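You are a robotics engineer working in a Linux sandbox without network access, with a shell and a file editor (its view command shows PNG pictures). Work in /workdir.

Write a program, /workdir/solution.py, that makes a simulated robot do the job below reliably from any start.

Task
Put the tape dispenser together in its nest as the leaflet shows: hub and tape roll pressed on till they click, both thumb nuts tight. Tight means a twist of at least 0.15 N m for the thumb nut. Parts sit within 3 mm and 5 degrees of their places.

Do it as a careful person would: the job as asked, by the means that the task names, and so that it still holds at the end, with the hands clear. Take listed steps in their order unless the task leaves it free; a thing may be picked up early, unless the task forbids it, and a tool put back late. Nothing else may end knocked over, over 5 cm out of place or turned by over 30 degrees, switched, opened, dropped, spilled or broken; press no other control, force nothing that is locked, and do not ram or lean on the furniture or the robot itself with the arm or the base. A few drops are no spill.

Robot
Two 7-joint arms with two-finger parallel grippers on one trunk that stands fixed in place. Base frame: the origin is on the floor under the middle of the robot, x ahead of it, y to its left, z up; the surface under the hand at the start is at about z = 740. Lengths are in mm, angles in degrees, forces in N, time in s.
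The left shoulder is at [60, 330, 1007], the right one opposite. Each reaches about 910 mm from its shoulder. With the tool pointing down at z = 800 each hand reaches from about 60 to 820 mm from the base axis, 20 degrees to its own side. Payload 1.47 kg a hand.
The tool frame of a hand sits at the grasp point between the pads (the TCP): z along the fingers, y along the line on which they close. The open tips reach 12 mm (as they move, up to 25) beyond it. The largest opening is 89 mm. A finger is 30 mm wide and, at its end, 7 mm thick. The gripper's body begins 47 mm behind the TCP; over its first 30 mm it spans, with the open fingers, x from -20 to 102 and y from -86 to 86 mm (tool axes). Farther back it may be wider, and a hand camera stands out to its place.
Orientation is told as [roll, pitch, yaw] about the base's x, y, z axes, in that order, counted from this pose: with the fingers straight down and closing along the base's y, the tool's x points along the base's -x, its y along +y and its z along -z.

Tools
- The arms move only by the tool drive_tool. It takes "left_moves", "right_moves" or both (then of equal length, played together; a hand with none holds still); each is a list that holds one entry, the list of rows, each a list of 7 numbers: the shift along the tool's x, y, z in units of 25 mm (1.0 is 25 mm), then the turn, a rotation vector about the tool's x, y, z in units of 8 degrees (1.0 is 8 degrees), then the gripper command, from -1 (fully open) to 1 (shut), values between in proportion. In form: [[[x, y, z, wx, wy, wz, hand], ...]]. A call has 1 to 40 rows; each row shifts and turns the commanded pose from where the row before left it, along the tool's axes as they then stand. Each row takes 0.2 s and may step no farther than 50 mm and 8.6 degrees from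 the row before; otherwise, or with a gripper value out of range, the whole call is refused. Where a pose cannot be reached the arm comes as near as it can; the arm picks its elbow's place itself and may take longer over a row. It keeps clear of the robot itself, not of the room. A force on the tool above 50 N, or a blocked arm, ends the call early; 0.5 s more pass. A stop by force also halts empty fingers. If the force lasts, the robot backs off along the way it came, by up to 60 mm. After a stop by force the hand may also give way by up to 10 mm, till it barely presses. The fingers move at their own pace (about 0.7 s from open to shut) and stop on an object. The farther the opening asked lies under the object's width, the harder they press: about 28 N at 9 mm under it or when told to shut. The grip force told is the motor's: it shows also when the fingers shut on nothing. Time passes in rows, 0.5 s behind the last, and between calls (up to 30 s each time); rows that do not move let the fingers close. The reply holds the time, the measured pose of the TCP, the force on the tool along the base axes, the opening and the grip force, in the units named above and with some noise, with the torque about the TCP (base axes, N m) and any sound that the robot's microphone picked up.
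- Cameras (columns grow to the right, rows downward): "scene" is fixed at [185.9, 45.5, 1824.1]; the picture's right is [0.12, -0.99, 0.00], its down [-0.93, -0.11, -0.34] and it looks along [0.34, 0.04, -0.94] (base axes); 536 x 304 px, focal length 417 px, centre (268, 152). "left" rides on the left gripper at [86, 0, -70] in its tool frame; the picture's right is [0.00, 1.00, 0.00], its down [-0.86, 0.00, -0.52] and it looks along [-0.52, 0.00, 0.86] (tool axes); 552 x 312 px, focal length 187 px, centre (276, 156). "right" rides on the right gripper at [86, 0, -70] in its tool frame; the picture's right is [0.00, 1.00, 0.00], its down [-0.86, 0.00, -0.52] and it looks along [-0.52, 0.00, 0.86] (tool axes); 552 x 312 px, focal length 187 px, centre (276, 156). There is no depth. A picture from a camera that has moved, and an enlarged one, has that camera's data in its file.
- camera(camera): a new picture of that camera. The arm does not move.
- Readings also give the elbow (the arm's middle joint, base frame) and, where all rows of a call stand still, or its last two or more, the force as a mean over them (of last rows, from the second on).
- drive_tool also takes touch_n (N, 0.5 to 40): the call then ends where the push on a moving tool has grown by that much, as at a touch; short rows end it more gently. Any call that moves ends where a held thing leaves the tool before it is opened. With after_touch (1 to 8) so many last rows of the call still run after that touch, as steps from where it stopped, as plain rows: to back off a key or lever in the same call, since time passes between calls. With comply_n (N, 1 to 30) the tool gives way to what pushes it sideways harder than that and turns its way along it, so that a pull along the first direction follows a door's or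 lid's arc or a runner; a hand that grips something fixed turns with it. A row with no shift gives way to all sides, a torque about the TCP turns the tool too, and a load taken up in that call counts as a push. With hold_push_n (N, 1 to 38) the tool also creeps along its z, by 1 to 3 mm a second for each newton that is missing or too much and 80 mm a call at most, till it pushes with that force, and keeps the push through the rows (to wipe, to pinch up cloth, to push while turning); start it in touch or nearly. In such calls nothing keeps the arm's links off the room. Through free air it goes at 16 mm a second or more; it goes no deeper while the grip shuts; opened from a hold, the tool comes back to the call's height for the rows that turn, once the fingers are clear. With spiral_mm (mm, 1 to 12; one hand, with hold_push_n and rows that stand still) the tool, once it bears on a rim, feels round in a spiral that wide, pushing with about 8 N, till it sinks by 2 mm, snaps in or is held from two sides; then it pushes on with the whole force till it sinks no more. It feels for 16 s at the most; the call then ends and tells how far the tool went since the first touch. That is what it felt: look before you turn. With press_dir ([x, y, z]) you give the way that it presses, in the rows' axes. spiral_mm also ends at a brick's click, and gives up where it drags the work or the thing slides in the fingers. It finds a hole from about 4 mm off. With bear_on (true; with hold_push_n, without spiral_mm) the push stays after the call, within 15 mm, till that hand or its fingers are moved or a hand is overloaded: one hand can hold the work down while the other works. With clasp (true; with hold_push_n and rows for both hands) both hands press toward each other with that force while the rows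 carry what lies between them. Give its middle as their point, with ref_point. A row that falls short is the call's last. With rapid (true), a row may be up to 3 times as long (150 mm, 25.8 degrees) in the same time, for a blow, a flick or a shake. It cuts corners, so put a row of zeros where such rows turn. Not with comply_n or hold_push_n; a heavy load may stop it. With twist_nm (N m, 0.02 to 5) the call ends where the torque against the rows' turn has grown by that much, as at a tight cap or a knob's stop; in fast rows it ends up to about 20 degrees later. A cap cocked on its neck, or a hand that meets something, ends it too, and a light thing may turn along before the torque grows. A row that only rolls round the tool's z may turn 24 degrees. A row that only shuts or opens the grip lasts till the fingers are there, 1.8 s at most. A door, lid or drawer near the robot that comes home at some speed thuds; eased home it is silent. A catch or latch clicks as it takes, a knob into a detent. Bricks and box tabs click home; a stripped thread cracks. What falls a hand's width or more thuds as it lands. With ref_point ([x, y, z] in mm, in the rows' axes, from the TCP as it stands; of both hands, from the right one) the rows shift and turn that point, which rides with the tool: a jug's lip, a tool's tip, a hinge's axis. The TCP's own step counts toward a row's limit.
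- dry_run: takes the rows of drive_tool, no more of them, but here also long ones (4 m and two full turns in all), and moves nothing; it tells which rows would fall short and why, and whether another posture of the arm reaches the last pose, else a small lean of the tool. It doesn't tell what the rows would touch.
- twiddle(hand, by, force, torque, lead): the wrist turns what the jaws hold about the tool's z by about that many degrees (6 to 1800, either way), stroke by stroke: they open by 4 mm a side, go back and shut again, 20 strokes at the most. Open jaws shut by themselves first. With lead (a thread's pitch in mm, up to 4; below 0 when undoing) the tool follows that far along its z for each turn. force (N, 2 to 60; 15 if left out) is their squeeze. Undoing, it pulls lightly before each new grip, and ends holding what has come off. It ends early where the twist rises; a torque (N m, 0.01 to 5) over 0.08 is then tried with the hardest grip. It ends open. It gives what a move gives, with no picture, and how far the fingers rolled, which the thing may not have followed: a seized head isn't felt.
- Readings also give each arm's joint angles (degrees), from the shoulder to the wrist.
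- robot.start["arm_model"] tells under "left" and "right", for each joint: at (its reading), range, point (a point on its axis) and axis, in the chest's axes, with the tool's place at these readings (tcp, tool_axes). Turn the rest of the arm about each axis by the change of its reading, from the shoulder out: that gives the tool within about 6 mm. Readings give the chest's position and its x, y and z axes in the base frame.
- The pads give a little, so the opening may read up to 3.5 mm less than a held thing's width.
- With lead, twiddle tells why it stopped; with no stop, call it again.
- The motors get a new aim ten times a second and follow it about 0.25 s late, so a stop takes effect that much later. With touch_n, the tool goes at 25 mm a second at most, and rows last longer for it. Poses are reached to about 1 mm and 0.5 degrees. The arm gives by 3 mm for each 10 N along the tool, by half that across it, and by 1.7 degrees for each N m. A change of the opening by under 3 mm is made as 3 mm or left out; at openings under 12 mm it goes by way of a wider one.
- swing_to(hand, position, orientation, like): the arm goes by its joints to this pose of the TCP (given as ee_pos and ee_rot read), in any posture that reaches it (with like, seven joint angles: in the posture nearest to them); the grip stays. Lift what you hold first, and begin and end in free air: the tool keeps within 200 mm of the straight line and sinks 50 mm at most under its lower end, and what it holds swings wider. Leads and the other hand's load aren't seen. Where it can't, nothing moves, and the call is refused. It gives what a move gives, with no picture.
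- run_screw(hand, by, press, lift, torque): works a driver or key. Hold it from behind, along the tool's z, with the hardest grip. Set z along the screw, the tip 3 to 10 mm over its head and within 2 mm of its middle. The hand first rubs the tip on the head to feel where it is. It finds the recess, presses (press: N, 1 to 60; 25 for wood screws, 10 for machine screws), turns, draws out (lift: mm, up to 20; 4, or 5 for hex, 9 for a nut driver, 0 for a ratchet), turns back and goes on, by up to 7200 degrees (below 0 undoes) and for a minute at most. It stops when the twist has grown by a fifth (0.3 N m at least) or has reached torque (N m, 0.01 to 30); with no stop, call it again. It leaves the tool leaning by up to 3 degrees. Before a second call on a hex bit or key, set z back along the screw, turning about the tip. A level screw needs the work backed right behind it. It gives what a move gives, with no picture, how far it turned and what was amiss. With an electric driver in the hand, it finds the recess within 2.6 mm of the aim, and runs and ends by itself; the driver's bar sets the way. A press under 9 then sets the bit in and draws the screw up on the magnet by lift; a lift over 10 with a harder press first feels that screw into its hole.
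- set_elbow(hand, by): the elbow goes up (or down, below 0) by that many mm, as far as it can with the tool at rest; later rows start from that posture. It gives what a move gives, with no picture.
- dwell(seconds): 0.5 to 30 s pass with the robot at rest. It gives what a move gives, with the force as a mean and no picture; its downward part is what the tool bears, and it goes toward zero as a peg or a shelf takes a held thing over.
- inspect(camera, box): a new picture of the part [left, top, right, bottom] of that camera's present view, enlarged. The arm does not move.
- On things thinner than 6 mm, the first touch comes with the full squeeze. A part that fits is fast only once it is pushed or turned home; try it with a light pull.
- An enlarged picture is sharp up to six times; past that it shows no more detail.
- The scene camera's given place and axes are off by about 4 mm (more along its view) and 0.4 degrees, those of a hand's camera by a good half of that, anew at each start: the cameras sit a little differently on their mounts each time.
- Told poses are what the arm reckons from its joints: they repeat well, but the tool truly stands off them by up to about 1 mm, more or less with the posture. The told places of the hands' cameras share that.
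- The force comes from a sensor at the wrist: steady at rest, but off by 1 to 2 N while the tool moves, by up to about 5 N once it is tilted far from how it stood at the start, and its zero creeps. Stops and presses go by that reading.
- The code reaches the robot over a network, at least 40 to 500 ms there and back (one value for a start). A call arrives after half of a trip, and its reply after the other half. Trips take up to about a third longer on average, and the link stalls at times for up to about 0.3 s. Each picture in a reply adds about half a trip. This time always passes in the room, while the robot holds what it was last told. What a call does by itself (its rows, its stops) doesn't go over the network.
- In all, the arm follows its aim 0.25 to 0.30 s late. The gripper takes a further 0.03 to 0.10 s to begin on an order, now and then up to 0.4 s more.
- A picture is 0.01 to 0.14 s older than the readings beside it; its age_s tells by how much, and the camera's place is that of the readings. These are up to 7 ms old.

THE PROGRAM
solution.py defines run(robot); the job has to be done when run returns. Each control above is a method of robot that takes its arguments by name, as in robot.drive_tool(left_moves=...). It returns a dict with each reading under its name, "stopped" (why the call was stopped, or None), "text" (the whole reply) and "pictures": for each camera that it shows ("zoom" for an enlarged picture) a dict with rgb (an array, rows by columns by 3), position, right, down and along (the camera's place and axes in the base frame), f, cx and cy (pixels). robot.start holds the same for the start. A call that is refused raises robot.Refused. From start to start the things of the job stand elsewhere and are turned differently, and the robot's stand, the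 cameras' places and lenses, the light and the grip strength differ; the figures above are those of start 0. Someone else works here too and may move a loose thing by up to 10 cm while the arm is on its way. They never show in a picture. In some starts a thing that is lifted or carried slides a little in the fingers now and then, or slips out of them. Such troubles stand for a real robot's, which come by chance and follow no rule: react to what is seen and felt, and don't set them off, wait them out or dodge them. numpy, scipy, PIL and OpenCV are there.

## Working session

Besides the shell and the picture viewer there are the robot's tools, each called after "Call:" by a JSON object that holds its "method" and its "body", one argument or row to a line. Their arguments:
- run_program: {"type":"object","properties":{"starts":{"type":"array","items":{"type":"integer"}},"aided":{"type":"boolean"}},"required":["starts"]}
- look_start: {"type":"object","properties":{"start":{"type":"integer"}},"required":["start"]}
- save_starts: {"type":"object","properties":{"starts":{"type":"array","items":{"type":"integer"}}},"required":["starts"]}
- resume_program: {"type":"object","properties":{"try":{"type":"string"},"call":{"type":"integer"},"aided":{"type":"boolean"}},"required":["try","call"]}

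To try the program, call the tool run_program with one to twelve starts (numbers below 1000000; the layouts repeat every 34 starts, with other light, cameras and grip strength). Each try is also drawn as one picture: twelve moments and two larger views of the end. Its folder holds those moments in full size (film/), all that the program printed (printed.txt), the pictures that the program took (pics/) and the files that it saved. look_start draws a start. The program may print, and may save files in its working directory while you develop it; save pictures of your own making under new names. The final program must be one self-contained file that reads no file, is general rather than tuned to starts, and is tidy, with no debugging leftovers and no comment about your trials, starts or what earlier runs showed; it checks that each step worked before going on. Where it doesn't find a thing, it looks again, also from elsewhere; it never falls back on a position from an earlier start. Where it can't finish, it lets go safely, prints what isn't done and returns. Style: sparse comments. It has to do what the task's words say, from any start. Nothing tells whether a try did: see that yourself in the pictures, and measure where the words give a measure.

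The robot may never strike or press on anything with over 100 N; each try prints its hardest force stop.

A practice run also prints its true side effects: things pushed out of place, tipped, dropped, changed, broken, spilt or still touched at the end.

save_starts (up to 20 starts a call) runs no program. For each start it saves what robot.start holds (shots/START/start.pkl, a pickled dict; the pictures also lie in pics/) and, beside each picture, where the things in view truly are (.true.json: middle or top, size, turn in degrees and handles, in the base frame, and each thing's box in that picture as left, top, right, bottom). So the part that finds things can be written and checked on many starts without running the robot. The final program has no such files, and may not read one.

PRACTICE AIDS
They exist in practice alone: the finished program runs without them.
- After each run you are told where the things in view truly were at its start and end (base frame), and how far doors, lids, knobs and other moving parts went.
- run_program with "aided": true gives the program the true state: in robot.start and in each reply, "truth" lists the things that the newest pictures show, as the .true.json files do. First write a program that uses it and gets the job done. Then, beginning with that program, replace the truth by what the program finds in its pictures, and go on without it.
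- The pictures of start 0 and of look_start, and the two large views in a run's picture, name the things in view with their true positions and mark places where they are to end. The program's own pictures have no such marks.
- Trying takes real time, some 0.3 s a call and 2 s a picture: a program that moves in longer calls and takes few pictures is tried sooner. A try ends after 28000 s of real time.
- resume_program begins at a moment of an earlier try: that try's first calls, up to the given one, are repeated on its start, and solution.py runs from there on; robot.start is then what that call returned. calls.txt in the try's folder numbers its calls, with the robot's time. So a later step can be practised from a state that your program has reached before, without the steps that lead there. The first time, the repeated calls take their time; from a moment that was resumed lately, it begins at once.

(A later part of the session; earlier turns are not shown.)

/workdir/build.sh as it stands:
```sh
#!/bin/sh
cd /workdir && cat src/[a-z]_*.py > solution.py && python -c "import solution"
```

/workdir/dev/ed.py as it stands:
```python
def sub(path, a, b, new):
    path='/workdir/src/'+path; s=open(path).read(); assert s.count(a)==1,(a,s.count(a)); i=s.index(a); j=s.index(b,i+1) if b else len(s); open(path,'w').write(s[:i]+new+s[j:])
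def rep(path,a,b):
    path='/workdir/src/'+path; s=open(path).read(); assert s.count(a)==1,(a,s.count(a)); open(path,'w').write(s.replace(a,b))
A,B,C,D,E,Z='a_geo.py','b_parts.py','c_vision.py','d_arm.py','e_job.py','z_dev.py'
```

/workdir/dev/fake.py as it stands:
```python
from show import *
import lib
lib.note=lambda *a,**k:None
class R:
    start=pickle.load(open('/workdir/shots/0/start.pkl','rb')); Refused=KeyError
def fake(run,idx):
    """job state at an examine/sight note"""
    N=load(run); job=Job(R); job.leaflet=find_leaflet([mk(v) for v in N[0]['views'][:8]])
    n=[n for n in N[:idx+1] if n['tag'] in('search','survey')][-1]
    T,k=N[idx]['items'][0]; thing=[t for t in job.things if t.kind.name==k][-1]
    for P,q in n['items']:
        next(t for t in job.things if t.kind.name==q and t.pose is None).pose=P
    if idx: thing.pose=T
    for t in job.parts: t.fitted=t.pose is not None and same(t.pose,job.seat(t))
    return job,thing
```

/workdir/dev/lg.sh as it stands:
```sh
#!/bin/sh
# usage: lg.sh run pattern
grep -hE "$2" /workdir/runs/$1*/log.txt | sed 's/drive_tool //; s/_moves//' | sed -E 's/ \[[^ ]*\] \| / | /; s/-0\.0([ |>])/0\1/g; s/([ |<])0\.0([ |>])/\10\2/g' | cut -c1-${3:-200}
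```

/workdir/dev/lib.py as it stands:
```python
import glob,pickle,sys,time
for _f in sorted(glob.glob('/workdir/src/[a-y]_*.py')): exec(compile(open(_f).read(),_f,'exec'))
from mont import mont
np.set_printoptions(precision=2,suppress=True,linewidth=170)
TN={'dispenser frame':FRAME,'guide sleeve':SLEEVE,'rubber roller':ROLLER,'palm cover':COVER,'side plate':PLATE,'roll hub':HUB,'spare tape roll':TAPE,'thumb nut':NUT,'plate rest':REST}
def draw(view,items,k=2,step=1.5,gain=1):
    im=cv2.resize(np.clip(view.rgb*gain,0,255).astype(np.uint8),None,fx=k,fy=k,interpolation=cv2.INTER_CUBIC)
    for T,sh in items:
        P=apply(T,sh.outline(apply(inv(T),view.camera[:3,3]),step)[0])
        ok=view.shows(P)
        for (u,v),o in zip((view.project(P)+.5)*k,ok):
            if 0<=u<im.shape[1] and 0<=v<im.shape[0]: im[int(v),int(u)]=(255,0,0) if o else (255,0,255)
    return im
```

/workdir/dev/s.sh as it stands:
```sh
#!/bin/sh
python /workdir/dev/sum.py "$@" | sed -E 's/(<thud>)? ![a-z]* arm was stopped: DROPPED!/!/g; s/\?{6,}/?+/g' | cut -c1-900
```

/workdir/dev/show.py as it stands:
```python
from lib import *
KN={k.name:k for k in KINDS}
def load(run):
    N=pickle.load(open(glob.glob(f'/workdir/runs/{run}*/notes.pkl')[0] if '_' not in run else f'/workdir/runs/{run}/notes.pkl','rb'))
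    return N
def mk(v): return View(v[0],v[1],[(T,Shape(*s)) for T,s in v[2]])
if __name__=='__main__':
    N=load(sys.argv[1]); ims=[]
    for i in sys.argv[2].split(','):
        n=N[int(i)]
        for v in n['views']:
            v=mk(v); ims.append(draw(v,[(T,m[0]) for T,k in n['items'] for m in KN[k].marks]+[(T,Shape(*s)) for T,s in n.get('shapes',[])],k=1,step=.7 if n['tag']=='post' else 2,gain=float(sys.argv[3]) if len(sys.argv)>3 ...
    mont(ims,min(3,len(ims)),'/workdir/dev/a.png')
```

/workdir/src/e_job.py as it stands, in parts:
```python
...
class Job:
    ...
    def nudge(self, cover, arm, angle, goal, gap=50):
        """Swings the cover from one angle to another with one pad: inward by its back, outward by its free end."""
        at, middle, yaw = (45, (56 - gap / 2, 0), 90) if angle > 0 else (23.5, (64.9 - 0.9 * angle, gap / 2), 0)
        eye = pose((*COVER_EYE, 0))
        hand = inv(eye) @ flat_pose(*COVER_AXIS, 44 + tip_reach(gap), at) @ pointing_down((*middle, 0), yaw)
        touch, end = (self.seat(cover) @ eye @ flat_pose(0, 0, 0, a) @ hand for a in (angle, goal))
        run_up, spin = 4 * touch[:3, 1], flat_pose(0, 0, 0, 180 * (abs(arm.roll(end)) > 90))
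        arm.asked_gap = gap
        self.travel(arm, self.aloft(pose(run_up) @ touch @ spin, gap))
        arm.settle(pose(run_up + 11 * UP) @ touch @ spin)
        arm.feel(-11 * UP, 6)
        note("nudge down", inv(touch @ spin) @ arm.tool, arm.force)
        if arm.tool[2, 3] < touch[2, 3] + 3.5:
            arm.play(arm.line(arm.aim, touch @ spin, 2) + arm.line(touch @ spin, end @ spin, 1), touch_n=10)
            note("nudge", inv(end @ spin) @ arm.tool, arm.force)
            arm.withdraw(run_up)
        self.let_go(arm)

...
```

Call:
{"method": "resume_program", "body": {
  "try": "025_start73",
  "call": 594,
  "aided": true
}}

```text
start 73: the program ran to its end; ended at 1121 s after 132 calls; force stops 0; side effects: none; picture: runs/026_start73/film.png
truly, at the start (base frame, mm): dispenser frame middle [520.0, 271.0, 776.0], turned -34.0 degrees; guide sleeve middle [734.0, 177.0, 765.0], turned 175.0 degrees; rubber roller middle [733.0, 302.0, 765.0], turned 75.0 degrees; palm cover middle [709.0, 6.0, 765.0], turned 119.0 degrees; side plate middle [719.0, -212.0, 757.0], turned 68.0 degrees; roll hub middle [444.0, 93.0, 759.0], turned 74.0 degrees; spare tape roll middle [480.0, -321.0, 764.0], turned 106.0 degrees; thumb nut middle [548.0, -203.0, 746.0], turned 177.0 degrees; thumb nut middle [664.0, -310.0, 746.0], turned -72.0 degrees; plate rest middle [665.0, -190.0, 747.0], turned -59.0 degrees
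truly, at the end (base frame, mm): dispenser frame middle [593.0, 42.0, 788.0], turned -90.0 degrees; guide sleeve middle [545.0, 69.0, 783.0], turned 158.0 degrees; rubber roller middle [557.0, 94.0, 783.0], turned -29.0 degrees; palm cover middle [630.0, 15.0, 783.0], turned -87.0 degrees; side plate middle [593.0, 82.0, 815.0], turned -90.0 degrees; roll hub middle [590.0, 16.0, 777.0], turned 74.0 degrees; spare tape roll middle [590.0, 16.0, 784.0], turned 135.0 degrees; thumb nut middle [557.0, 94.0, 818.0], turned 150.0 degrees; thumb nut middle [631.0, 59.0, 819.0], turned -44.0 degrees; plate rest middle [665.0, -190.0, 747.0], turned -59.0 degrees; dispenser leaflet middle [912.0, 35.0, 873.0], turned -89.0 degrees
```

```bash
cd /workdir; dev/lg.sh 026 "^# (cover|nudge|frame|TROU)|truth palm|TOUCH|Error" 150 | head -90
```

```text
  truth palm cover (626.0, 14.0, 783.0) tilt 0 yaw -93.0
# frame <0.4 0 0|0 0.0 0> [0.85] @0
# cover <0 -2.5 0|0.0 0 -3.1> [0.95] @1
11 right=5 touch_n=6 -> t=930.2 [631.6,-37.4,830.7] [-0.2,0.1,-70.0] [-1.0,-0.8,1.6] [0.07,-0.02,-0.01] 49.7 | TOUCH
# nudge down <0.9 -3.1 -6.4|0.2 0.1 0.4> [-1.00 -0.80 1.60]
# frame <0.4 -0.2 0|0 0.0 -0.1> [0.81] @2
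# cover <0 -2.3 0.1|0 0.0 -3.0> [0.96] @3
# nudge down <0 -3.8 0.5|0 0 -0.2> [-0.30 -0.50 0.60]
  truth palm cover (629.0, 14.0, 783.0) tilt 0 yaw -89.0
# nudge <-0.3 -0.4 0.3|0 0 -0.3> [-0.50 -0.30 0.40]
# frame <0.5 0.1 0|0.0 0 -0.1> [0.81] @4
# cover <0.4 0.4 0|0.0 0 0.9> [0.94] @5
# nudge down <0.1 4.0 0.4|-0.1 0.2 -0.2> [-0.30 -0.40 0.50]
  truth palm cover (626.0, 15.0, 783.0) tilt 0 yaw -93.0
# nudge <-0.7 1.0 0.4|-0.2 0.2 -0.2> [0.10 -1.40 0.50]
# frame <-0.4 -0.2 0|0 0.0 0.1> [0.79] @6
# cover <0 -2.6 0.1|0 0.0 -3.2> [0.96] @7
# nudge down <-0.2 -4.0 0.7|-0.2 -0.1 -0.2> [-0.50 -0.40 0.30]
  truth palm cover (628.0, 15.0, 783.0) tilt 0 yaw -89.0
# nudge <-1.2 -0.6 0.7|-0.3 -0.1 -0.1> [-0.70 -0.60 0.20]
# frame <0.1 -0.6 0|0 0 -0.2> [0.83] @8
# cover <0.1 0.4 0|0 0.0 0.8> [0.95] @9
# nudge down <0.7 -3.8 0.6|-0.1 0 0.1> [-0.50 -0.30 0.60]
  truth palm cover (630.0, 15.0, 783.0) tilt 0 yaw -86.0
# nudge <0.7 0 0.8|-0.1 0 0.4> [-0.70 -0.30 0.60]
# frame <-0.2 0.1 0|0 0.0 0> [0.76] @10
# cover <0.5 1.7 0|0.0 0 3.2> [0.95] @11
# nudge down <0.2 4.2 0.6|-0.1 0 0.3> [-0.80 -0.40 0.50]
  truth palm cover (629.0, 15.0, 783.0) tilt 0 yaw -89.0
# nudge <1.0 0.7 0.3|-0.1 0.1 -0.1> [-0.30 -0.60 0.50]
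# frame <0.1 -0.5 0|0.0 0 -0.1> [0.79] @12
# cover <-0.2 0.7 -0.1|0 0 0.8> [0.95] @13
# nudge down <0 3.9 1.1|-0.1 0 0.5> [-0.50 -0.40 0.40]
  truth palm cover (625.0, 15.0, 783.0) tilt 0 yaw -94.0
# nudge <0.5 0.9 0.6|-0.3 0.1 0> [1.20 -1.80 0.70]
# frame <-0.3 -0.3 0|0 0.0 0.2> [0.83] @14
# cover <0 -3.0 0.1|0 0.0 -3.7> [0.96] @15
# nudge down <0 -3.7 0.5|0 0 0.3> [-0.50 -0.30 0.60]
  truth palm cover (629.0, 15.0, 783.0) tilt 0 yaw -88.0
# nudge <0.4 0.3 0.5|-0.3 0.1 0.4> [-0.80 -0.50 0.50]
# frame <-0.5 -0.6 0|0.0 0 -0.1> [0.78] @16
# cover <0.2 0.9 0|0 0.0 1.5> [0.94] @17
# nudge down <0.3 4.0 1.2|-0.3 0.2 0.1> [-0.70 -0.50 0.40]
  truth palm cover (628.0, 16.0, 783.0) tilt 0 yaw -90.0
# nudge <0.1 -0.3 1.1|-0.3 0.3 -0.1> [-0.80 -0.50 0.40]
  truth palm cover (627.0, 16.0, 783.0) tilt 0 yaw -91.0
# frame <0 -0.5 0|0.0 0 -0.1> [0.76] @18
# cover <-0.3 -0.6 -0.1|0 0 -0.9> [0.95] @19
# nudge down <-0.1 -3.8 -0.1|-0.2 -0.2 0.1> [-0.80 -0.50 0.50]
  truth palm cover (630.0, 15.0, 783.0) tilt 1 yaw -87.0
# nudge <-0.4 -0.6 -0.4|-0.2 -0.2 0.3> [-0.40 -0.40 0.40]
  truth palm cover (630.0, 15.0, 783.0) tilt 0 yaw -87.0
```

```bash
cd /workdir/dev && cat > /tmp/e.py <<'EOF'
from ed import *
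rep(E,"(23.5, (64.9 - 0.9 * angle, gap / 2), 0)","(22.5, (64.9 - 0.9 * angle, gap / 2), 0)")
rep(E,"run_up, spin = 4 * touch[:3, 1], ","run_up, spin = touch[:3, :3] @ (2.5, 4, 0), ")
EOF
PYTHONPATH=. python /tmp/e.py; cd ..; ./build.sh; cat dev/t12.py | head -30
```

```text
from fake import *
import re
from multiprocessing import Pool
def one(f):
    run=f.split('/')[3]; job,_=fake(run,0); L=job.leaflet
    m=re.search(r'truth dispenser leaflet \((\S+), (\S+),.* yaw (\S+)',open(f[:-9]+'log.txt').read()); s=''
    if m:
        P=apply(inv(flat_pose(float(m[1]),float(m[2]),740,float(m[3])+90)),L[L[:,2]<770]); s='foot %.0f y %.0f %.0f'%(P[:,0].min(),P[:,1].min(),P[:,1].max())
    out=[]
    job.nest.fitted=True
    for t in job.parts:
        if t.pose is None: out.append('?')
        else:
            g=raised(job.seat(t),RELEASE[t.kind]); p=job.plan(t,t.pose,[g]); r=(not p or p.cost>33) and job.relay(t,g)
            out.append(('*%.0f'%r.cost if r else '%.0f'%p.cost if p else 'NONE'))
        t.pose=job.seat(t); t.fitted=True
    return '%s %s %s'%(run[-2:],' '.join(out),s)
if __name__=='__main__':
    with Pool() as p: print(*p.map(one,sorted(sum([glob.glob(f'/workdir/runs/{a}*/notes.pkl') for a in ('019','020','022','023')],[]))),sep='\n')
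```

Call:
{"method": "run_program", "body": {
  "starts": [79,80,81,82,83,84,85,86,87,88,89,90],
  "aided": true
}}

```text
start 79: the program ran to its end; ended at 1024 s after 627 calls; force stops 0; side effects: none; picture: runs/027_start79/film.png
truly, at the start (base frame, mm): dispenser frame middle [599.0, 468.0, 776.0], turned 41.0 degrees; guide sleeve middle [516.0, 264.0, 765.0], turned -70.0 degrees; rubber roller middle [388.0, 252.0, 765.0], turned 14.0 degrees; palm cover middle [724.0, 307.0, 765.0], turned 103.0 degrees; side plate middle [596.0, -82.0, 746.0], turned -108.0 degrees; roll hub middle [760.0, -235.0, 759.0], turned -155.0 degrees; spare tape roll middle [459.0, -177.0, 764.0], turned -153.0 degrees; thumb nut middle [458.0, 20.0, 746.0], turned 87.0 degrees; thumb nut middle [731.0, -5.0, 746.0], turned 179.0 degrees; plate rest middle [710.0, -80.0, 747.0], turned -90.0 degrees
truly, at the end (base frame, mm): dispenser frame middle [593.0, 91.0, 788.0], turned -90.0 degrees; guide sleeve middle [545.0, 119.0, 783.0], turned -88.0 degrees; rubber roller middle [557.0, 143.0, 783.0], turned -75.0 degrees; palm cover middle [627.0, 64.0, 783.0], turned -90.0 degrees; side plate middle [594.0, 130.0, 815.0], turned -90.0 degrees; roll hub middle [590.0, 65.0, 777.0], turned -124.0 degrees; spare tape roll middle [590.0, 65.0, 784.0], turned -138.0 degrees; thumb nut middle [631.0, 108.0, 819.0], turned 84.0 degrees; thumb nut middle [557.0, 143.0, 818.0], turned 172.0 degrees
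The dispenser is assembled.

start 80: the program ran to its end; ended at 1093 s after 665 calls; force stops 0; side effects: none; picture: runs/027_start80/film.png
truly, at the start (base frame, mm): dispenser frame middle [494.0, 156.0, 776.0], turned -164.0 degrees; guide sleeve middle [608.0, 168.0, 765.0], turned -22.0 degrees; rubber roller middle [771.0, 218.0, 765.0], turned 156.0 degrees; palm cover middle [735.0, 59.0, 765.0], turned 91.0 degrees; side plate middle [711.0, -286.0, 754.0], turned -134.0 degrees; roll hub middle [612.0, -443.0, 759.0], turned 62.0 degrees; spare tape roll middle [413.0, -484.0, 764.0], turned -85.0 degrees; thumb nut middle [469.0, -272.0, 746.0], turned -102.0 degrees; thumb nut middle [545.0, -272.0, 746.0], turned 157.0 degrees; plate rest middle [710.0, -230.0, 747.0], turned -90.0 degrees
truly, at the end (base frame, mm): dispenser frame middle [593.0, -59.0, 788.0], turned -89.0 degrees; guide sleeve middle [545.0, -31.0, 783.0], turned -37.0 degrees; rubber roller middle [557.0, -8.0, 783.0], turned 52.0 degrees; palm cover middle [629.0, -86.0, 783.0], turned -89.0 degrees; side plate middle [593.0, -20.0, 815.0], turned -90.0 degrees; roll hub middle [590.0, -85.0, 777.0], turned 93.0 degrees; spare tape roll middle [590.0, -85.0, 784.0], turned -37.0 degrees; thumb nut middle [557.0, -8.0, 818.0], turned -127.0 degrees; thumb nut middle [631.0, -42.0, 819.0], turned 116.0 degrees
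The dispenser is assembled.

start 81: the program ran to its end; ended at 950 s after 654 calls; force stops 0; side effects: none; picture: runs/027_start81/film.png
truly, at the start (base frame, mm): dispenser frame middle [525.0, 398.0, 776.0], turned 108.0 degrees; guide sleeve middle [735.0, 241.0, 765.0], turned 90.0 degrees; rubber roller middle [580.0, 254.0, 765.0], turned 180.0 degrees; palm cover middle [717.0, 134.0, 765.0], turned -123.0 degrees; side plate middle [443.0, 13.0, 746.0], turned 124.0 degrees; roll hub middle [556.0, -167.0, 759.0], turned 65.0 degrees; spare tape roll middle [577.0, -294.0, 764.0], turned -82.0 degrees; thumb nut middle [668.0, -311.0, 746.0], turned -23.0 degrees; thumb nut middle [455.0, -368.0, 746.0], turned -116.0 degrees
truly, at the end (base frame, mm): dispenser frame middle [593.0, 41.0, 788.0], turned -90.0 degrees; guide sleeve middle [545.0, 68.0, 783.0], turned 60.0 degrees; rubber roller middle [557.0, 93.0, 783.0], turned 90.0 degrees; palm cover middle [628.0, 14.0, 783.0], turned -90.0 degrees; side plate middle [594.0, 80.0, 815.0], turned -90.0 degrees; roll hub middle [590.0, 15.0, 777.0], turned 94.0 degrees; spare tape roll middle [590.0, 15.0, 784.0], turned -54.0 degrees; thumb nut middle [557.0, 93.0, 818.0], turned -40.0 degrees; thumb nut middle [631.0, 58.0, 819.0], turned -90.0 degrees
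The dispenser is assembled.

start 82: the program ran to its end; ended at 927 s after 655 calls; force stops 0; side effects: none; picture: runs/027_start82/film.png
truly, at the start (base frame, mm): dispenser frame middle [753.0, 405.0, 776.0], turned -21.0 degrees; guide sleeve middle [601.0, 371.0, 765.0], turned -95.0 degrees; rubber roller middle [677.0, 251.0, 765.0], turned -8.0 degrees; palm cover middle [793.0, 73.0, 765.0], turned -106.0 degrees; side plate middle [738.0, -297.0, 746.0], turned 164.0 degrees; roll hub middle [637.0, -135.0, 759.0], turned 148.0 degrees; spare tape roll middle [511.0, -271.0, 764.0], turned -108.0 degrees; thumb nut middle [523.0, 39.0, 746.0], turned -61.0 degrees; thumb nut middle [476.0, -78.0, 746.0], turned -119.0 degrees; plate rest middle [760.0, -80.0, 747.0], turned -90.0 degrees
truly, at the end (base frame, mm): dispenser frame middle [643.0, 91.0, 788.0], turned -90.0 degrees; guide sleeve middle [595.0, 118.0, 783.0], turned -122.0 degrees; rubber roller middle [607.0, 143.0, 783.0], turned -113.0 degrees; palm cover middle [677.0, 64.0, 783.0], turned -91.0 degrees; side plate middle [644.0, 130.0, 815.0], turned -90.0 degrees; roll hub middle [640.0, 65.0, 777.0], turned 179.0 degrees; spare tape roll middle [640.0, 65.0, 784.0], turned -78.0 degrees; thumb nut middle [607.0, 143.0, 818.0], turned -67.0 degrees; thumb nut middle [681.0, 108.0, 819.0], turned -113.0 degrees
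The dispenser is assembled.

start 83: the program ran to its end; ended at 1166 s after 630 calls; force stops 0; side effects: none; picture: runs/027_start83/film.png
truly, at the start (base frame, mm): dispenser frame middle [639.0, 209.0, 776.0], turned -37.0 degrees; guide sleeve middle [735.0, -36.0, 765.0], turned 56.0 degrees; rubber roller middle [666.0, 396.0, 765.0], turned 73.0 degrees; palm cover middle [423.0, 108.0, 765.0], turned -92.0 degrees; side plate middle [717.0, -388.0, 746.0], turned -170.0 degrees; roll hub middle [575.0, -174.0, 759.0], turned 79.0 degrees; spare tape roll middle [517.0, -378.0, 764.0], turned 78.0 degrees; thumb nut middle [406.0, -46.0, 746.0], turned -172.0 degrees; thumb nut middle [812.0, -263.0, 746.0], turned 13.0 degrees; plate rest middle [710.0, -130.0, 747.0], turned -90.0 degrees
truly, at the end (base frame, mm): dispenser frame middle [593.0, 41.0, 788.0], turned -90.0 degrees; guide sleeve middle [545.0, 68.0, 783.0], turned 55.0 degrees; rubber roller middle [557.0, 92.0, 783.0], turned -32.0 degrees; palm cover middle [628.0, 14.0, 783.0], turned -90.0 degrees; side plate middle [594.0, 80.0, 815.0], turned -90.0 degrees; roll hub middle [590.0, 15.0, 777.0], turned 109.0 degrees; spare tape roll middle [590.0, 15.0, 784.0], turned 121.0 degrees; thumb nut middle [631.0, 58.0, 819.0], turned 168.0 degrees; thumb nut middle [557.0, 93.0, 818.0], turned 18.0 degrees
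The dispenser is assembled.

start 84: the program ran to its end; ended at 1213 s after 710 calls; force stops 0; side effects: none; picture: runs/027_start84/film.png
truly, at the start (base frame, mm): dispenser frame middle [603.0, 302.0, 776.0], turned -51.0 degrees; guide sleeve middle [546.0, 448.0, 765.0], turned -95.0 degrees; rubber roller middle [794.0, 374.0, 765.0], turned -15.0 degrees; palm cover middle [796.0, 46.0, 765.0], turned -128.0 degrees; side plate middle [623.0, -241.0, 758.0], turned 150.0 degrees; roll hub middle [500.0, -35.0, 759.0], turned -156.0 degrees; spare tape roll middle [449.0, -210.0, 764.0], turned 49.0 degrees; thumb nut middle [685.0, -58.0, 746.0], turned -1.0 degrees; plate rest middle [760.0, -80.0, 747.0], turned -90.0 degrees
truly, at the end (base frame, mm): dispenser frame middle [643.0, 91.0, 788.0], turned -90.0 degrees; rubber roller middle [607.0, 143.0, 783.0], turned -150.0 degrees; palm cover middle [678.0, 64.0, 783.0], turned -90.0 degrees; side plate middle [644.0, 131.0, 815.0], turned -90.0 degrees; roll hub middle [640.0, 65.0, 777.0], turned -161.0 degrees; spare tape roll middle [640.0, 65.0, 784.0], turned 63.0 degrees; thumb nut middle [681.0, 108.0, 819.0], turned 66.0 degrees; thumb nut middle [607.0, 143.0, 818.0], turned -7.0 degrees
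The dispenser is assembled.

start 85: the program ran to its end; ended at 978 s after 656 calls; force stops 0; side effects: none; picture: runs/027_start85/film.png
truly, at the start (base frame, mm): dispenser frame middle [441.0, 331.0, 776.0], turned -157.0 degrees; guide sleeve middle [742.0, 166.0, 765.0], turned 47.0 degrees; rubber roller middle [501.0, 204.0, 765.0], turned 177.0 degrees; palm cover middle [652.0, 320.0, 765.0], turned 103.0 degrees; side plate middle [714.0, -104.0, 760.0], turned 143.0 degrees; roll hub middle [346.0, -35.0, 759.0], turned 170.0 degrees; spare tape roll middle [589.0, -402.0, 764.0], turned 121.0 degrees; thumb nut middle [618.0, -140.0, 746.0], turned -159.0 degrees; thumb nut middle [647.0, -254.0, 746.0], turned 59.0 degrees; plate rest middle [710.0, -130.0, 747.0], turned -90.0 degrees
truly, at the end (base frame, mm): dispenser frame middle [593.0, 41.0, 788.0], turned -90.0 degrees; guide sleeve middle [545.0, 69.0, 783.0], turned 90.0 degrees; rubber roller middle [557.0, 93.0, 783.0], turned -108.0 degrees; palm cover middle [628.0, 14.0, 783.0], turned -90.0 degrees; side plate middle [594.0, 81.0, 815.0], turned -90.0 degrees; roll hub middle [590.0, 15.0, 777.0], turned 169.0 degrees; spare tape roll middle [590.0, 15.0, 784.0], turned 164.0 degrees; thumb nut middle [631.0, 58.0, 819.0], turned -140.0 degrees; thumb nut middle [557.0, 93.0, 818.0], turned 40.0 degrees
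The dispenser is assembled.

start 86: the program ran to its end; ended at 906 s after 623 calls; force stops 0; side effects: none; picture: runs/027_start86/film.png
truly, at the start (base frame, mm): dispenser frame middle [434.0, 308.0, 776.0], turned 0.0 degrees; guide sleeve middle [430.0, 104.0, 765.0], turned -166.0 degrees; rubber roller middle [654.0, 331.0, 765.0], turned 119.0 degrees; palm cover middle [727.0, 49.0, 765.0], turned -18.0 degrees; side plate middle [513.0, -22.0, 753.0], turned -81.0 degrees; roll hub middle [624.0, -348.0, 759.0], turned 53.0 degrees; spare tape roll middle [557.0, -170.0, 764.0], turned -62.0 degrees; thumb nut middle [515.0, -343.0, 746.0], turned 88.0 degrees; thumb nut middle [431.0, -10.0, 746.0], turned 119.0 degrees; plate rest middle [710.0, -80.0, 747.0], turned -90.0 degrees
truly, at the end (base frame, mm): dispenser frame middle [593.0, 91.0, 788.0], turned -90.0 degrees; guide sleeve middle [545.0, 119.0, 783.0], turned -168.0 degrees; rubber roller middle [557.0, 143.0, 783.0], turned 18.0 degrees; palm cover middle [628.0, 64.0, 783.0], turned -90.0 degrees; side plate middle [594.0, 130.0, 815.0], turned -90.0 degrees; roll hub middle [590.0, 65.0, 777.0], turned 98.0 degrees; spare tape roll middle [590.0, 65.0, 784.0], turned -48.0 degrees; thumb nut middle [557.0, 143.0, 818.0], turned 56.0 degrees; thumb nut middle [631.0, 108.0, 819.0], turned 126.0 degrees
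The dispenser is assembled.

start 87: the program ran to its end; ended at 1244 s after 672 calls; force stops 0; side effects: none; picture: runs/027_start87/film.png
truly, at the start (base frame, mm): dispenser frame middle [405.0, 265.0, 776.0], turned 146.0 degrees; guide sleeve middle [749.0, 14.0, 765.0], turned -6.0 degrees; rubber roller middle [726.0, 87.0, 765.0], turned 149.0 degrees; palm cover middle [416.0, -165.0, 765.0], turned -83.0 degrees; side plate middle [833.0, -421.0, 746.0], turned 89.0 degrees; roll hub middle [564.0, -162.0, 759.0], turned -123.0 degrees; spare tape roll middle [449.0, -310.0, 764.0], turned -172.0 degrees; thumb nut middle [662.0, -327.0, 746.0], turned 21.0 degrees; thumb nut middle [540.0, -258.0, 746.0], turned 54.0 degrees
truly, at the end (base frame, mm): dispenser frame middle [593.0, -9.0, 788.0], turned -90.0 degrees; guide sleeve middle [545.0, 19.0, 783.0], turned 99.0 degrees; rubber roller middle [557.0, 42.0, 783.0], turned 58.0 degrees; palm cover middle [628.0, -36.0, 783.0], turned -89.0 degrees; side plate middle [594.0, 30.0, 815.0], turned -90.0 degrees; roll hub middle [590.0, -35.0, 777.0], turned -123.0 degrees; spare tape roll middle [590.0, -35.0, 784.0], turned -144.0 degrees; thumb nut middle [631.0, 7.0, 819.0], turned 41.0 degrees; thumb nut middle [557.0, 43.0, 818.0], turned 33.0 degrees
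The dispenser is assembled.

start 88: the program ran to its end; ended at 907 s after 645 calls; force stops 0; side effects: none; picture: runs/027_start88/film.png
truly, at the start (base frame, mm): dispenser frame middle [446.0, 175.0, 776.0], turned 156.0 degrees; guide sleeve middle [670.0, 123.0, 765.0], turned -19.0 degrees; rubber roller middle [465.0, -53.0, 765.0], turned 135.0 degrees; palm cover middle [631.0, 175.0, 765.0], turned 178.0 degrees; side plate middle [627.0, -341.0, 746.0], turned -38.0 degrees; roll hub middle [427.0, -195.0, 759.0], turned 70.0 degrees; spare tape roll middle [424.0, -354.0, 764.0], turned 170.0 degrees; thumb nut middle [577.0, -218.0, 746.0], turned -112.0 degrees; thumb nut middle [639.0, -490.0, 746.0], turned -96.0 degrees; dispenser leaflet middle [886.0, -11.0, 873.0], turned -91.0 degrees
truly, at the end (base frame, mm): dispenser frame middle [593.0, -59.0, 788.0], turned -90.0 degrees; guide sleeve middle [545.0, -31.0, 783.0], turned -33.0 degrees; rubber roller middle [557.0, -8.0, 783.0], turned 179.0 degrees; palm cover middle [628.0, -86.0, 783.0], turned -90.0 degrees; side plate middle [594.0, -20.0, 815.0], turned -90.0 degrees; roll hub middle [590.0, -85.0, 777.0], turned 69.0 degrees; spare tape roll middle [590.0, -85.0, 784.0], turned -160.0 degrees; thumb nut middle [631.0, -42.0, 819.0], turned -110.0 degrees; thumb nut middle [557.0, -7.0, 818.0], turned -95.0 degrees
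The dispenser is assembled.

start 89: the program ran to its end; ended at 1061 s after 657 calls; force stops 0; side effects: none; picture: runs/027_start89/film.png
truly, at the start (base frame, mm): dispenser frame middle [478.0, 211.0, 776.0], turned 16.0 degrees; guide sleeve middle [766.0, 105.0, 765.0], turned 78.0 degrees; rubber roller middle [675.0, 88.0, 765.0], turned -35.0 degrees; palm cover middle [658.0, 184.0, 765.0], turned 118.0 degrees; side plate middle [710.0, -370.0, 746.0], turned -5.0 degrees; roll hub middle [482.0, -227.0, 759.0], turned 176.0 degrees; spare tape roll middle [430.0, -405.0, 764.0], turned -175.0 degrees; thumb nut middle [474.0, -127.0, 746.0], turned 75.0 degrees; thumb nut middle [772.0, -22.0, 746.0], turned 1.0 degrees
truly, at the end (base frame, mm): dispenser frame middle [593.0, -59.0, 788.0], turned -90.0 degrees; guide sleeve middle [545.0, -32.0, 783.0], turned 120.0 degrees; rubber roller middle [557.0, -8.0, 783.0], turned -125.0 degrees; palm cover middle [629.0, -86.0, 783.0], turned -89.0 degrees; side plate middle [594.0, -19.0, 815.0], turned -90.0 degrees; roll hub middle [590.0, -85.0, 777.0], turned 176.0 degrees; spare tape roll middle [590.0, -85.0, 784.0], turned -146.0 degrees; thumb nut middle [631.0, -42.0, 819.0], turned 72.0 degrees; thumb nut middle [557.0, -7.0, 818.0], turned -3.0 degrees
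The dispenser is assembled.

start 90: the program ran to its end; ended at 1328 s after 729 calls; force stops 0; side effects: none; picture: runs/027_start90/film.png
truly, at the start (base frame, mm): dispenser frame middle [564.0, 392.0, 776.0], turned -84.0 degrees; guide sleeve middle [513.0, 33.0, 765.0], turned 158.0 degrees; rubber roller middle [813.0, 74.0, 765.0], turned -66.0 degrees; palm cover middle [774.0, 273.0, 765.0], turned 134.0 degrees; side plate middle [709.0, -319.0, 746.0], turned -112.0 degrees; roll hub middle [620.0, -98.0, 759.0], turned 175.0 degrees; spare tape roll middle [476.0, -142.0, 764.0], turned -137.0 degrees; thumb nut middle [825.0, -156.0, 746.0], turned 99.0 degrees; thumb nut middle [677.0, -227.0, 746.0], turned 92.0 degrees
truly, at the end (base frame, mm): dispenser frame middle [643.0, 91.0, 788.0], turned -90.0 degrees; rubber roller middle [606.0, 143.0, 783.0], turned 173.0 degrees; palm cover middle [812.0, 292.0, 751.0], turned 149.0 degrees; side plate middle [709.0, -319.0, 746.0], turned -112.0 degrees; roll hub middle [640.0, 65.0, 777.0], turned -170.0 degrees; spare tape roll middle [640.0, 65.0, 784.0], turned -120.0 degrees; thumb nut middle [825.0, -156.0, 746.0], turned 99.0 degrees; thumb nut middle [677.0, -227.0, 746.0], turned 92.0 degrees
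Stopped: the palm cover was not found.
Not done: palm cover, side plate, thumb nut, thumb nut.
```

```bash
cd /workdir && dev/s.sh 027
```

```text
027:79  FRAMEl. HUBr10. ROLLr. SLEEVEl. ROLLERl. COVERl.(1.8)(1.0) PLATEl. NUTl10. 1841 2187 2226 NUTl.. 2163 2204(-3.3)(-0.8)
027:80  FRAMEl. HUBr. ROLLr. SLEEVEl. ROLLERl10... COVER*l10 COVERr?{0.83 z740} COVERr.(0.5) PLATEr10[z1 p-2 m0.8]. NUTr.. 2174 2214 NUTr. 2140 2182(-3.1)(-1.9)(-0.1)
027:81  FRAME*l FRAMEr. HUBr. ROLLr. SLEEVEl. ROLLERl. COVERl.(3.5)(-0.4) PLATEr. NUTr..@ 2180 2193 2207 2220 NUTr. 2151 2194(-3.7)(-0.6)
027:82  FRAMEl..@ HUBr. ROLLr. SLEEVEl. ROLLERl. COVER*r28 COVERl.(2.5)(-0.8) PLATEr10. NUTl. 1890 2177 2217 NUTl. 1797 2142 2184(-2.6)(-0.9)
027:83  FRAMEl. HUBr. ROLLr. SLEEVEr10. ROLLERl. COVERr.(4.3)(-0.3) PLATEr. NUTr20. 1870 2182 2223 NUTl. 2154 2196(-3.0)(-0.2)
027:84  FRAMEl. HUBr !fingers missed hub!?{0.96 z740} HUBr. ROLLr. SLEEVEl. ROLLERl10<thud> !held thing left tool!?{0.97 z740} ROLLERl.. COVER*r28 COVERl[z2 p0 m0.9].(-0.7) PLATEr10. NUTl10. 1858 2166 2207 NUTr20[z-1 p8 m0.6][z1 p-5 m0.7]. 2085 2159 2200(-3.2)(0.1)
027:85  FRAMEl. HUBr. ROLLr. SLEEVEl SLEEVEl10. ROLLERl.. COVERl..(-1.6)(-0.3) PLATEr. NUTr. 1693 2183 2223 NUTr. 1856 2150 2192(-3.2)(0.3)
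027:86  FRAMEl. HUBr. ROLLr. SLEEVEl. ROLLERl<thud> !held thing left tool!?{0.95 z740} ROLLERl. COVERl10.(1.1) PLATE*l PLATEl. NUTr. 2196 2236 NUTl. 2146 2187(-3.5)(-0.5)
027:87  FRAMEl.. HUBr. ROLLr. SLEEVEr20. ROLLERl10....@ COVERl.(1.3)(0.7) PLATEr20. NUTr..@ 2176 2183 2185 2187 2189 NUTr. 1806 2161 2204(-3.4)(0.3)
027:88  FRAMEr. HUBr.. ROLLr. SLEEVEl. ROLLERr. COVERl10..(0.2) PLATEr. NUTr. 2175 2187 2197 2207 2212 NUTr. 1885 2143 2184(-3.1)(-0.4)
027:89  FRAMEl.. HUBr. ROLLr. SLEEVEl10. ROLLERl..[conf0.57] COVERl10 !fingers missed palm cover!?{0.86 z740} COVERr.(2.2)(0.9) PLATEr. NUTl20. 2170 2182 2196 2209 2210 NUTl..@ 2142 2183(-3.3)(-3.0)(0.2)
027:90  FRAMEl. HUBr.. ROLLr. SLEEVEl. ROLLERl28<thud> !held thing left tool!?{0.95 z740} ROLLERl20. COVERl !held thing left tool!??{0.42 z758}???{0.38 z773}???{0.38 z758}?{0.36 z770}?+ !palm cover was not found!??{0.42 z758}???{0.39 z774}{0.43 z770}???{0.43 z776}?+ !palm cover was not found!??{0.43 z758}????{0.37 z770}??{0.36 z773}?+ !palm cover was not found!??{0.43 z758}????{0.38 z770}?{0.39 z770}?{0.40 z758}?{0.20 z778}?+ !palm cover was not found! ###Lost: the palm cover was not found
```

```bash
cd /workdir && dev/lg.sh 027_start90 "^# (survey|search palm|examine palm|plan palm|TROU)|truth palm" 150 | head -20; cd dev; i=$(grep -m1 "# search palm" ../runs/027_start90/log.txt | sed 's/.*@//'); python show.py 027_start90 $i,$((i+1)),$((i+2)),$((i+3))
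```

```text
  truth palm cover (774.0, 273.0, 765.0) tilt 0 yaw 134.0
# survey [866.25 -113.19 740.00] [1003.33 319.00 1010.00] @0
# TROUBLE the left arm was stopped: stopped in row 8 (left hand): the held thing left the tool; the commanded pose is now the measured one 
# plan palm cover  13.29 left 155 0.00 22.70 <677.6 64.9 767.7|0 0 -90.3>
  truth palm cover (774.0, 273.0, 765.0) tilt 0 yaw 135.0
  truth palm cover (774.0, 273.0, 777.0) tilt 0 yaw 135.0
  truth palm cover (812.0, 292.0, 751.0) tilt 90 yaw 149.0
# TROUBLE the left arm was stopped: stopped in row 5 (left hand): the held thing left the tool; the commanded pose is now the measured one 
# search palm cover 770 250 @31
# search palm cover 770 350 @32
# examine palm cover 0.42 <824.2 313.1 758.0|-90.0 0 149.5> @33
# search palm cover 770 150 @34
# search palm cover 640 250 @35
# search palm cover 640 350 @36
# examine palm cover 0.38 <814.7 323.1 773.3|-72.8 -24.9 143.1> @37
# search palm cover 640 150 @38
# search palm cover 770 450 @39
# search palm cover 770 50 @40
# examine palm cover 0.38 <797.7 269.2 758.0|-90.0 0 -30.2> @41
# search palm cover 640 450 @42
```

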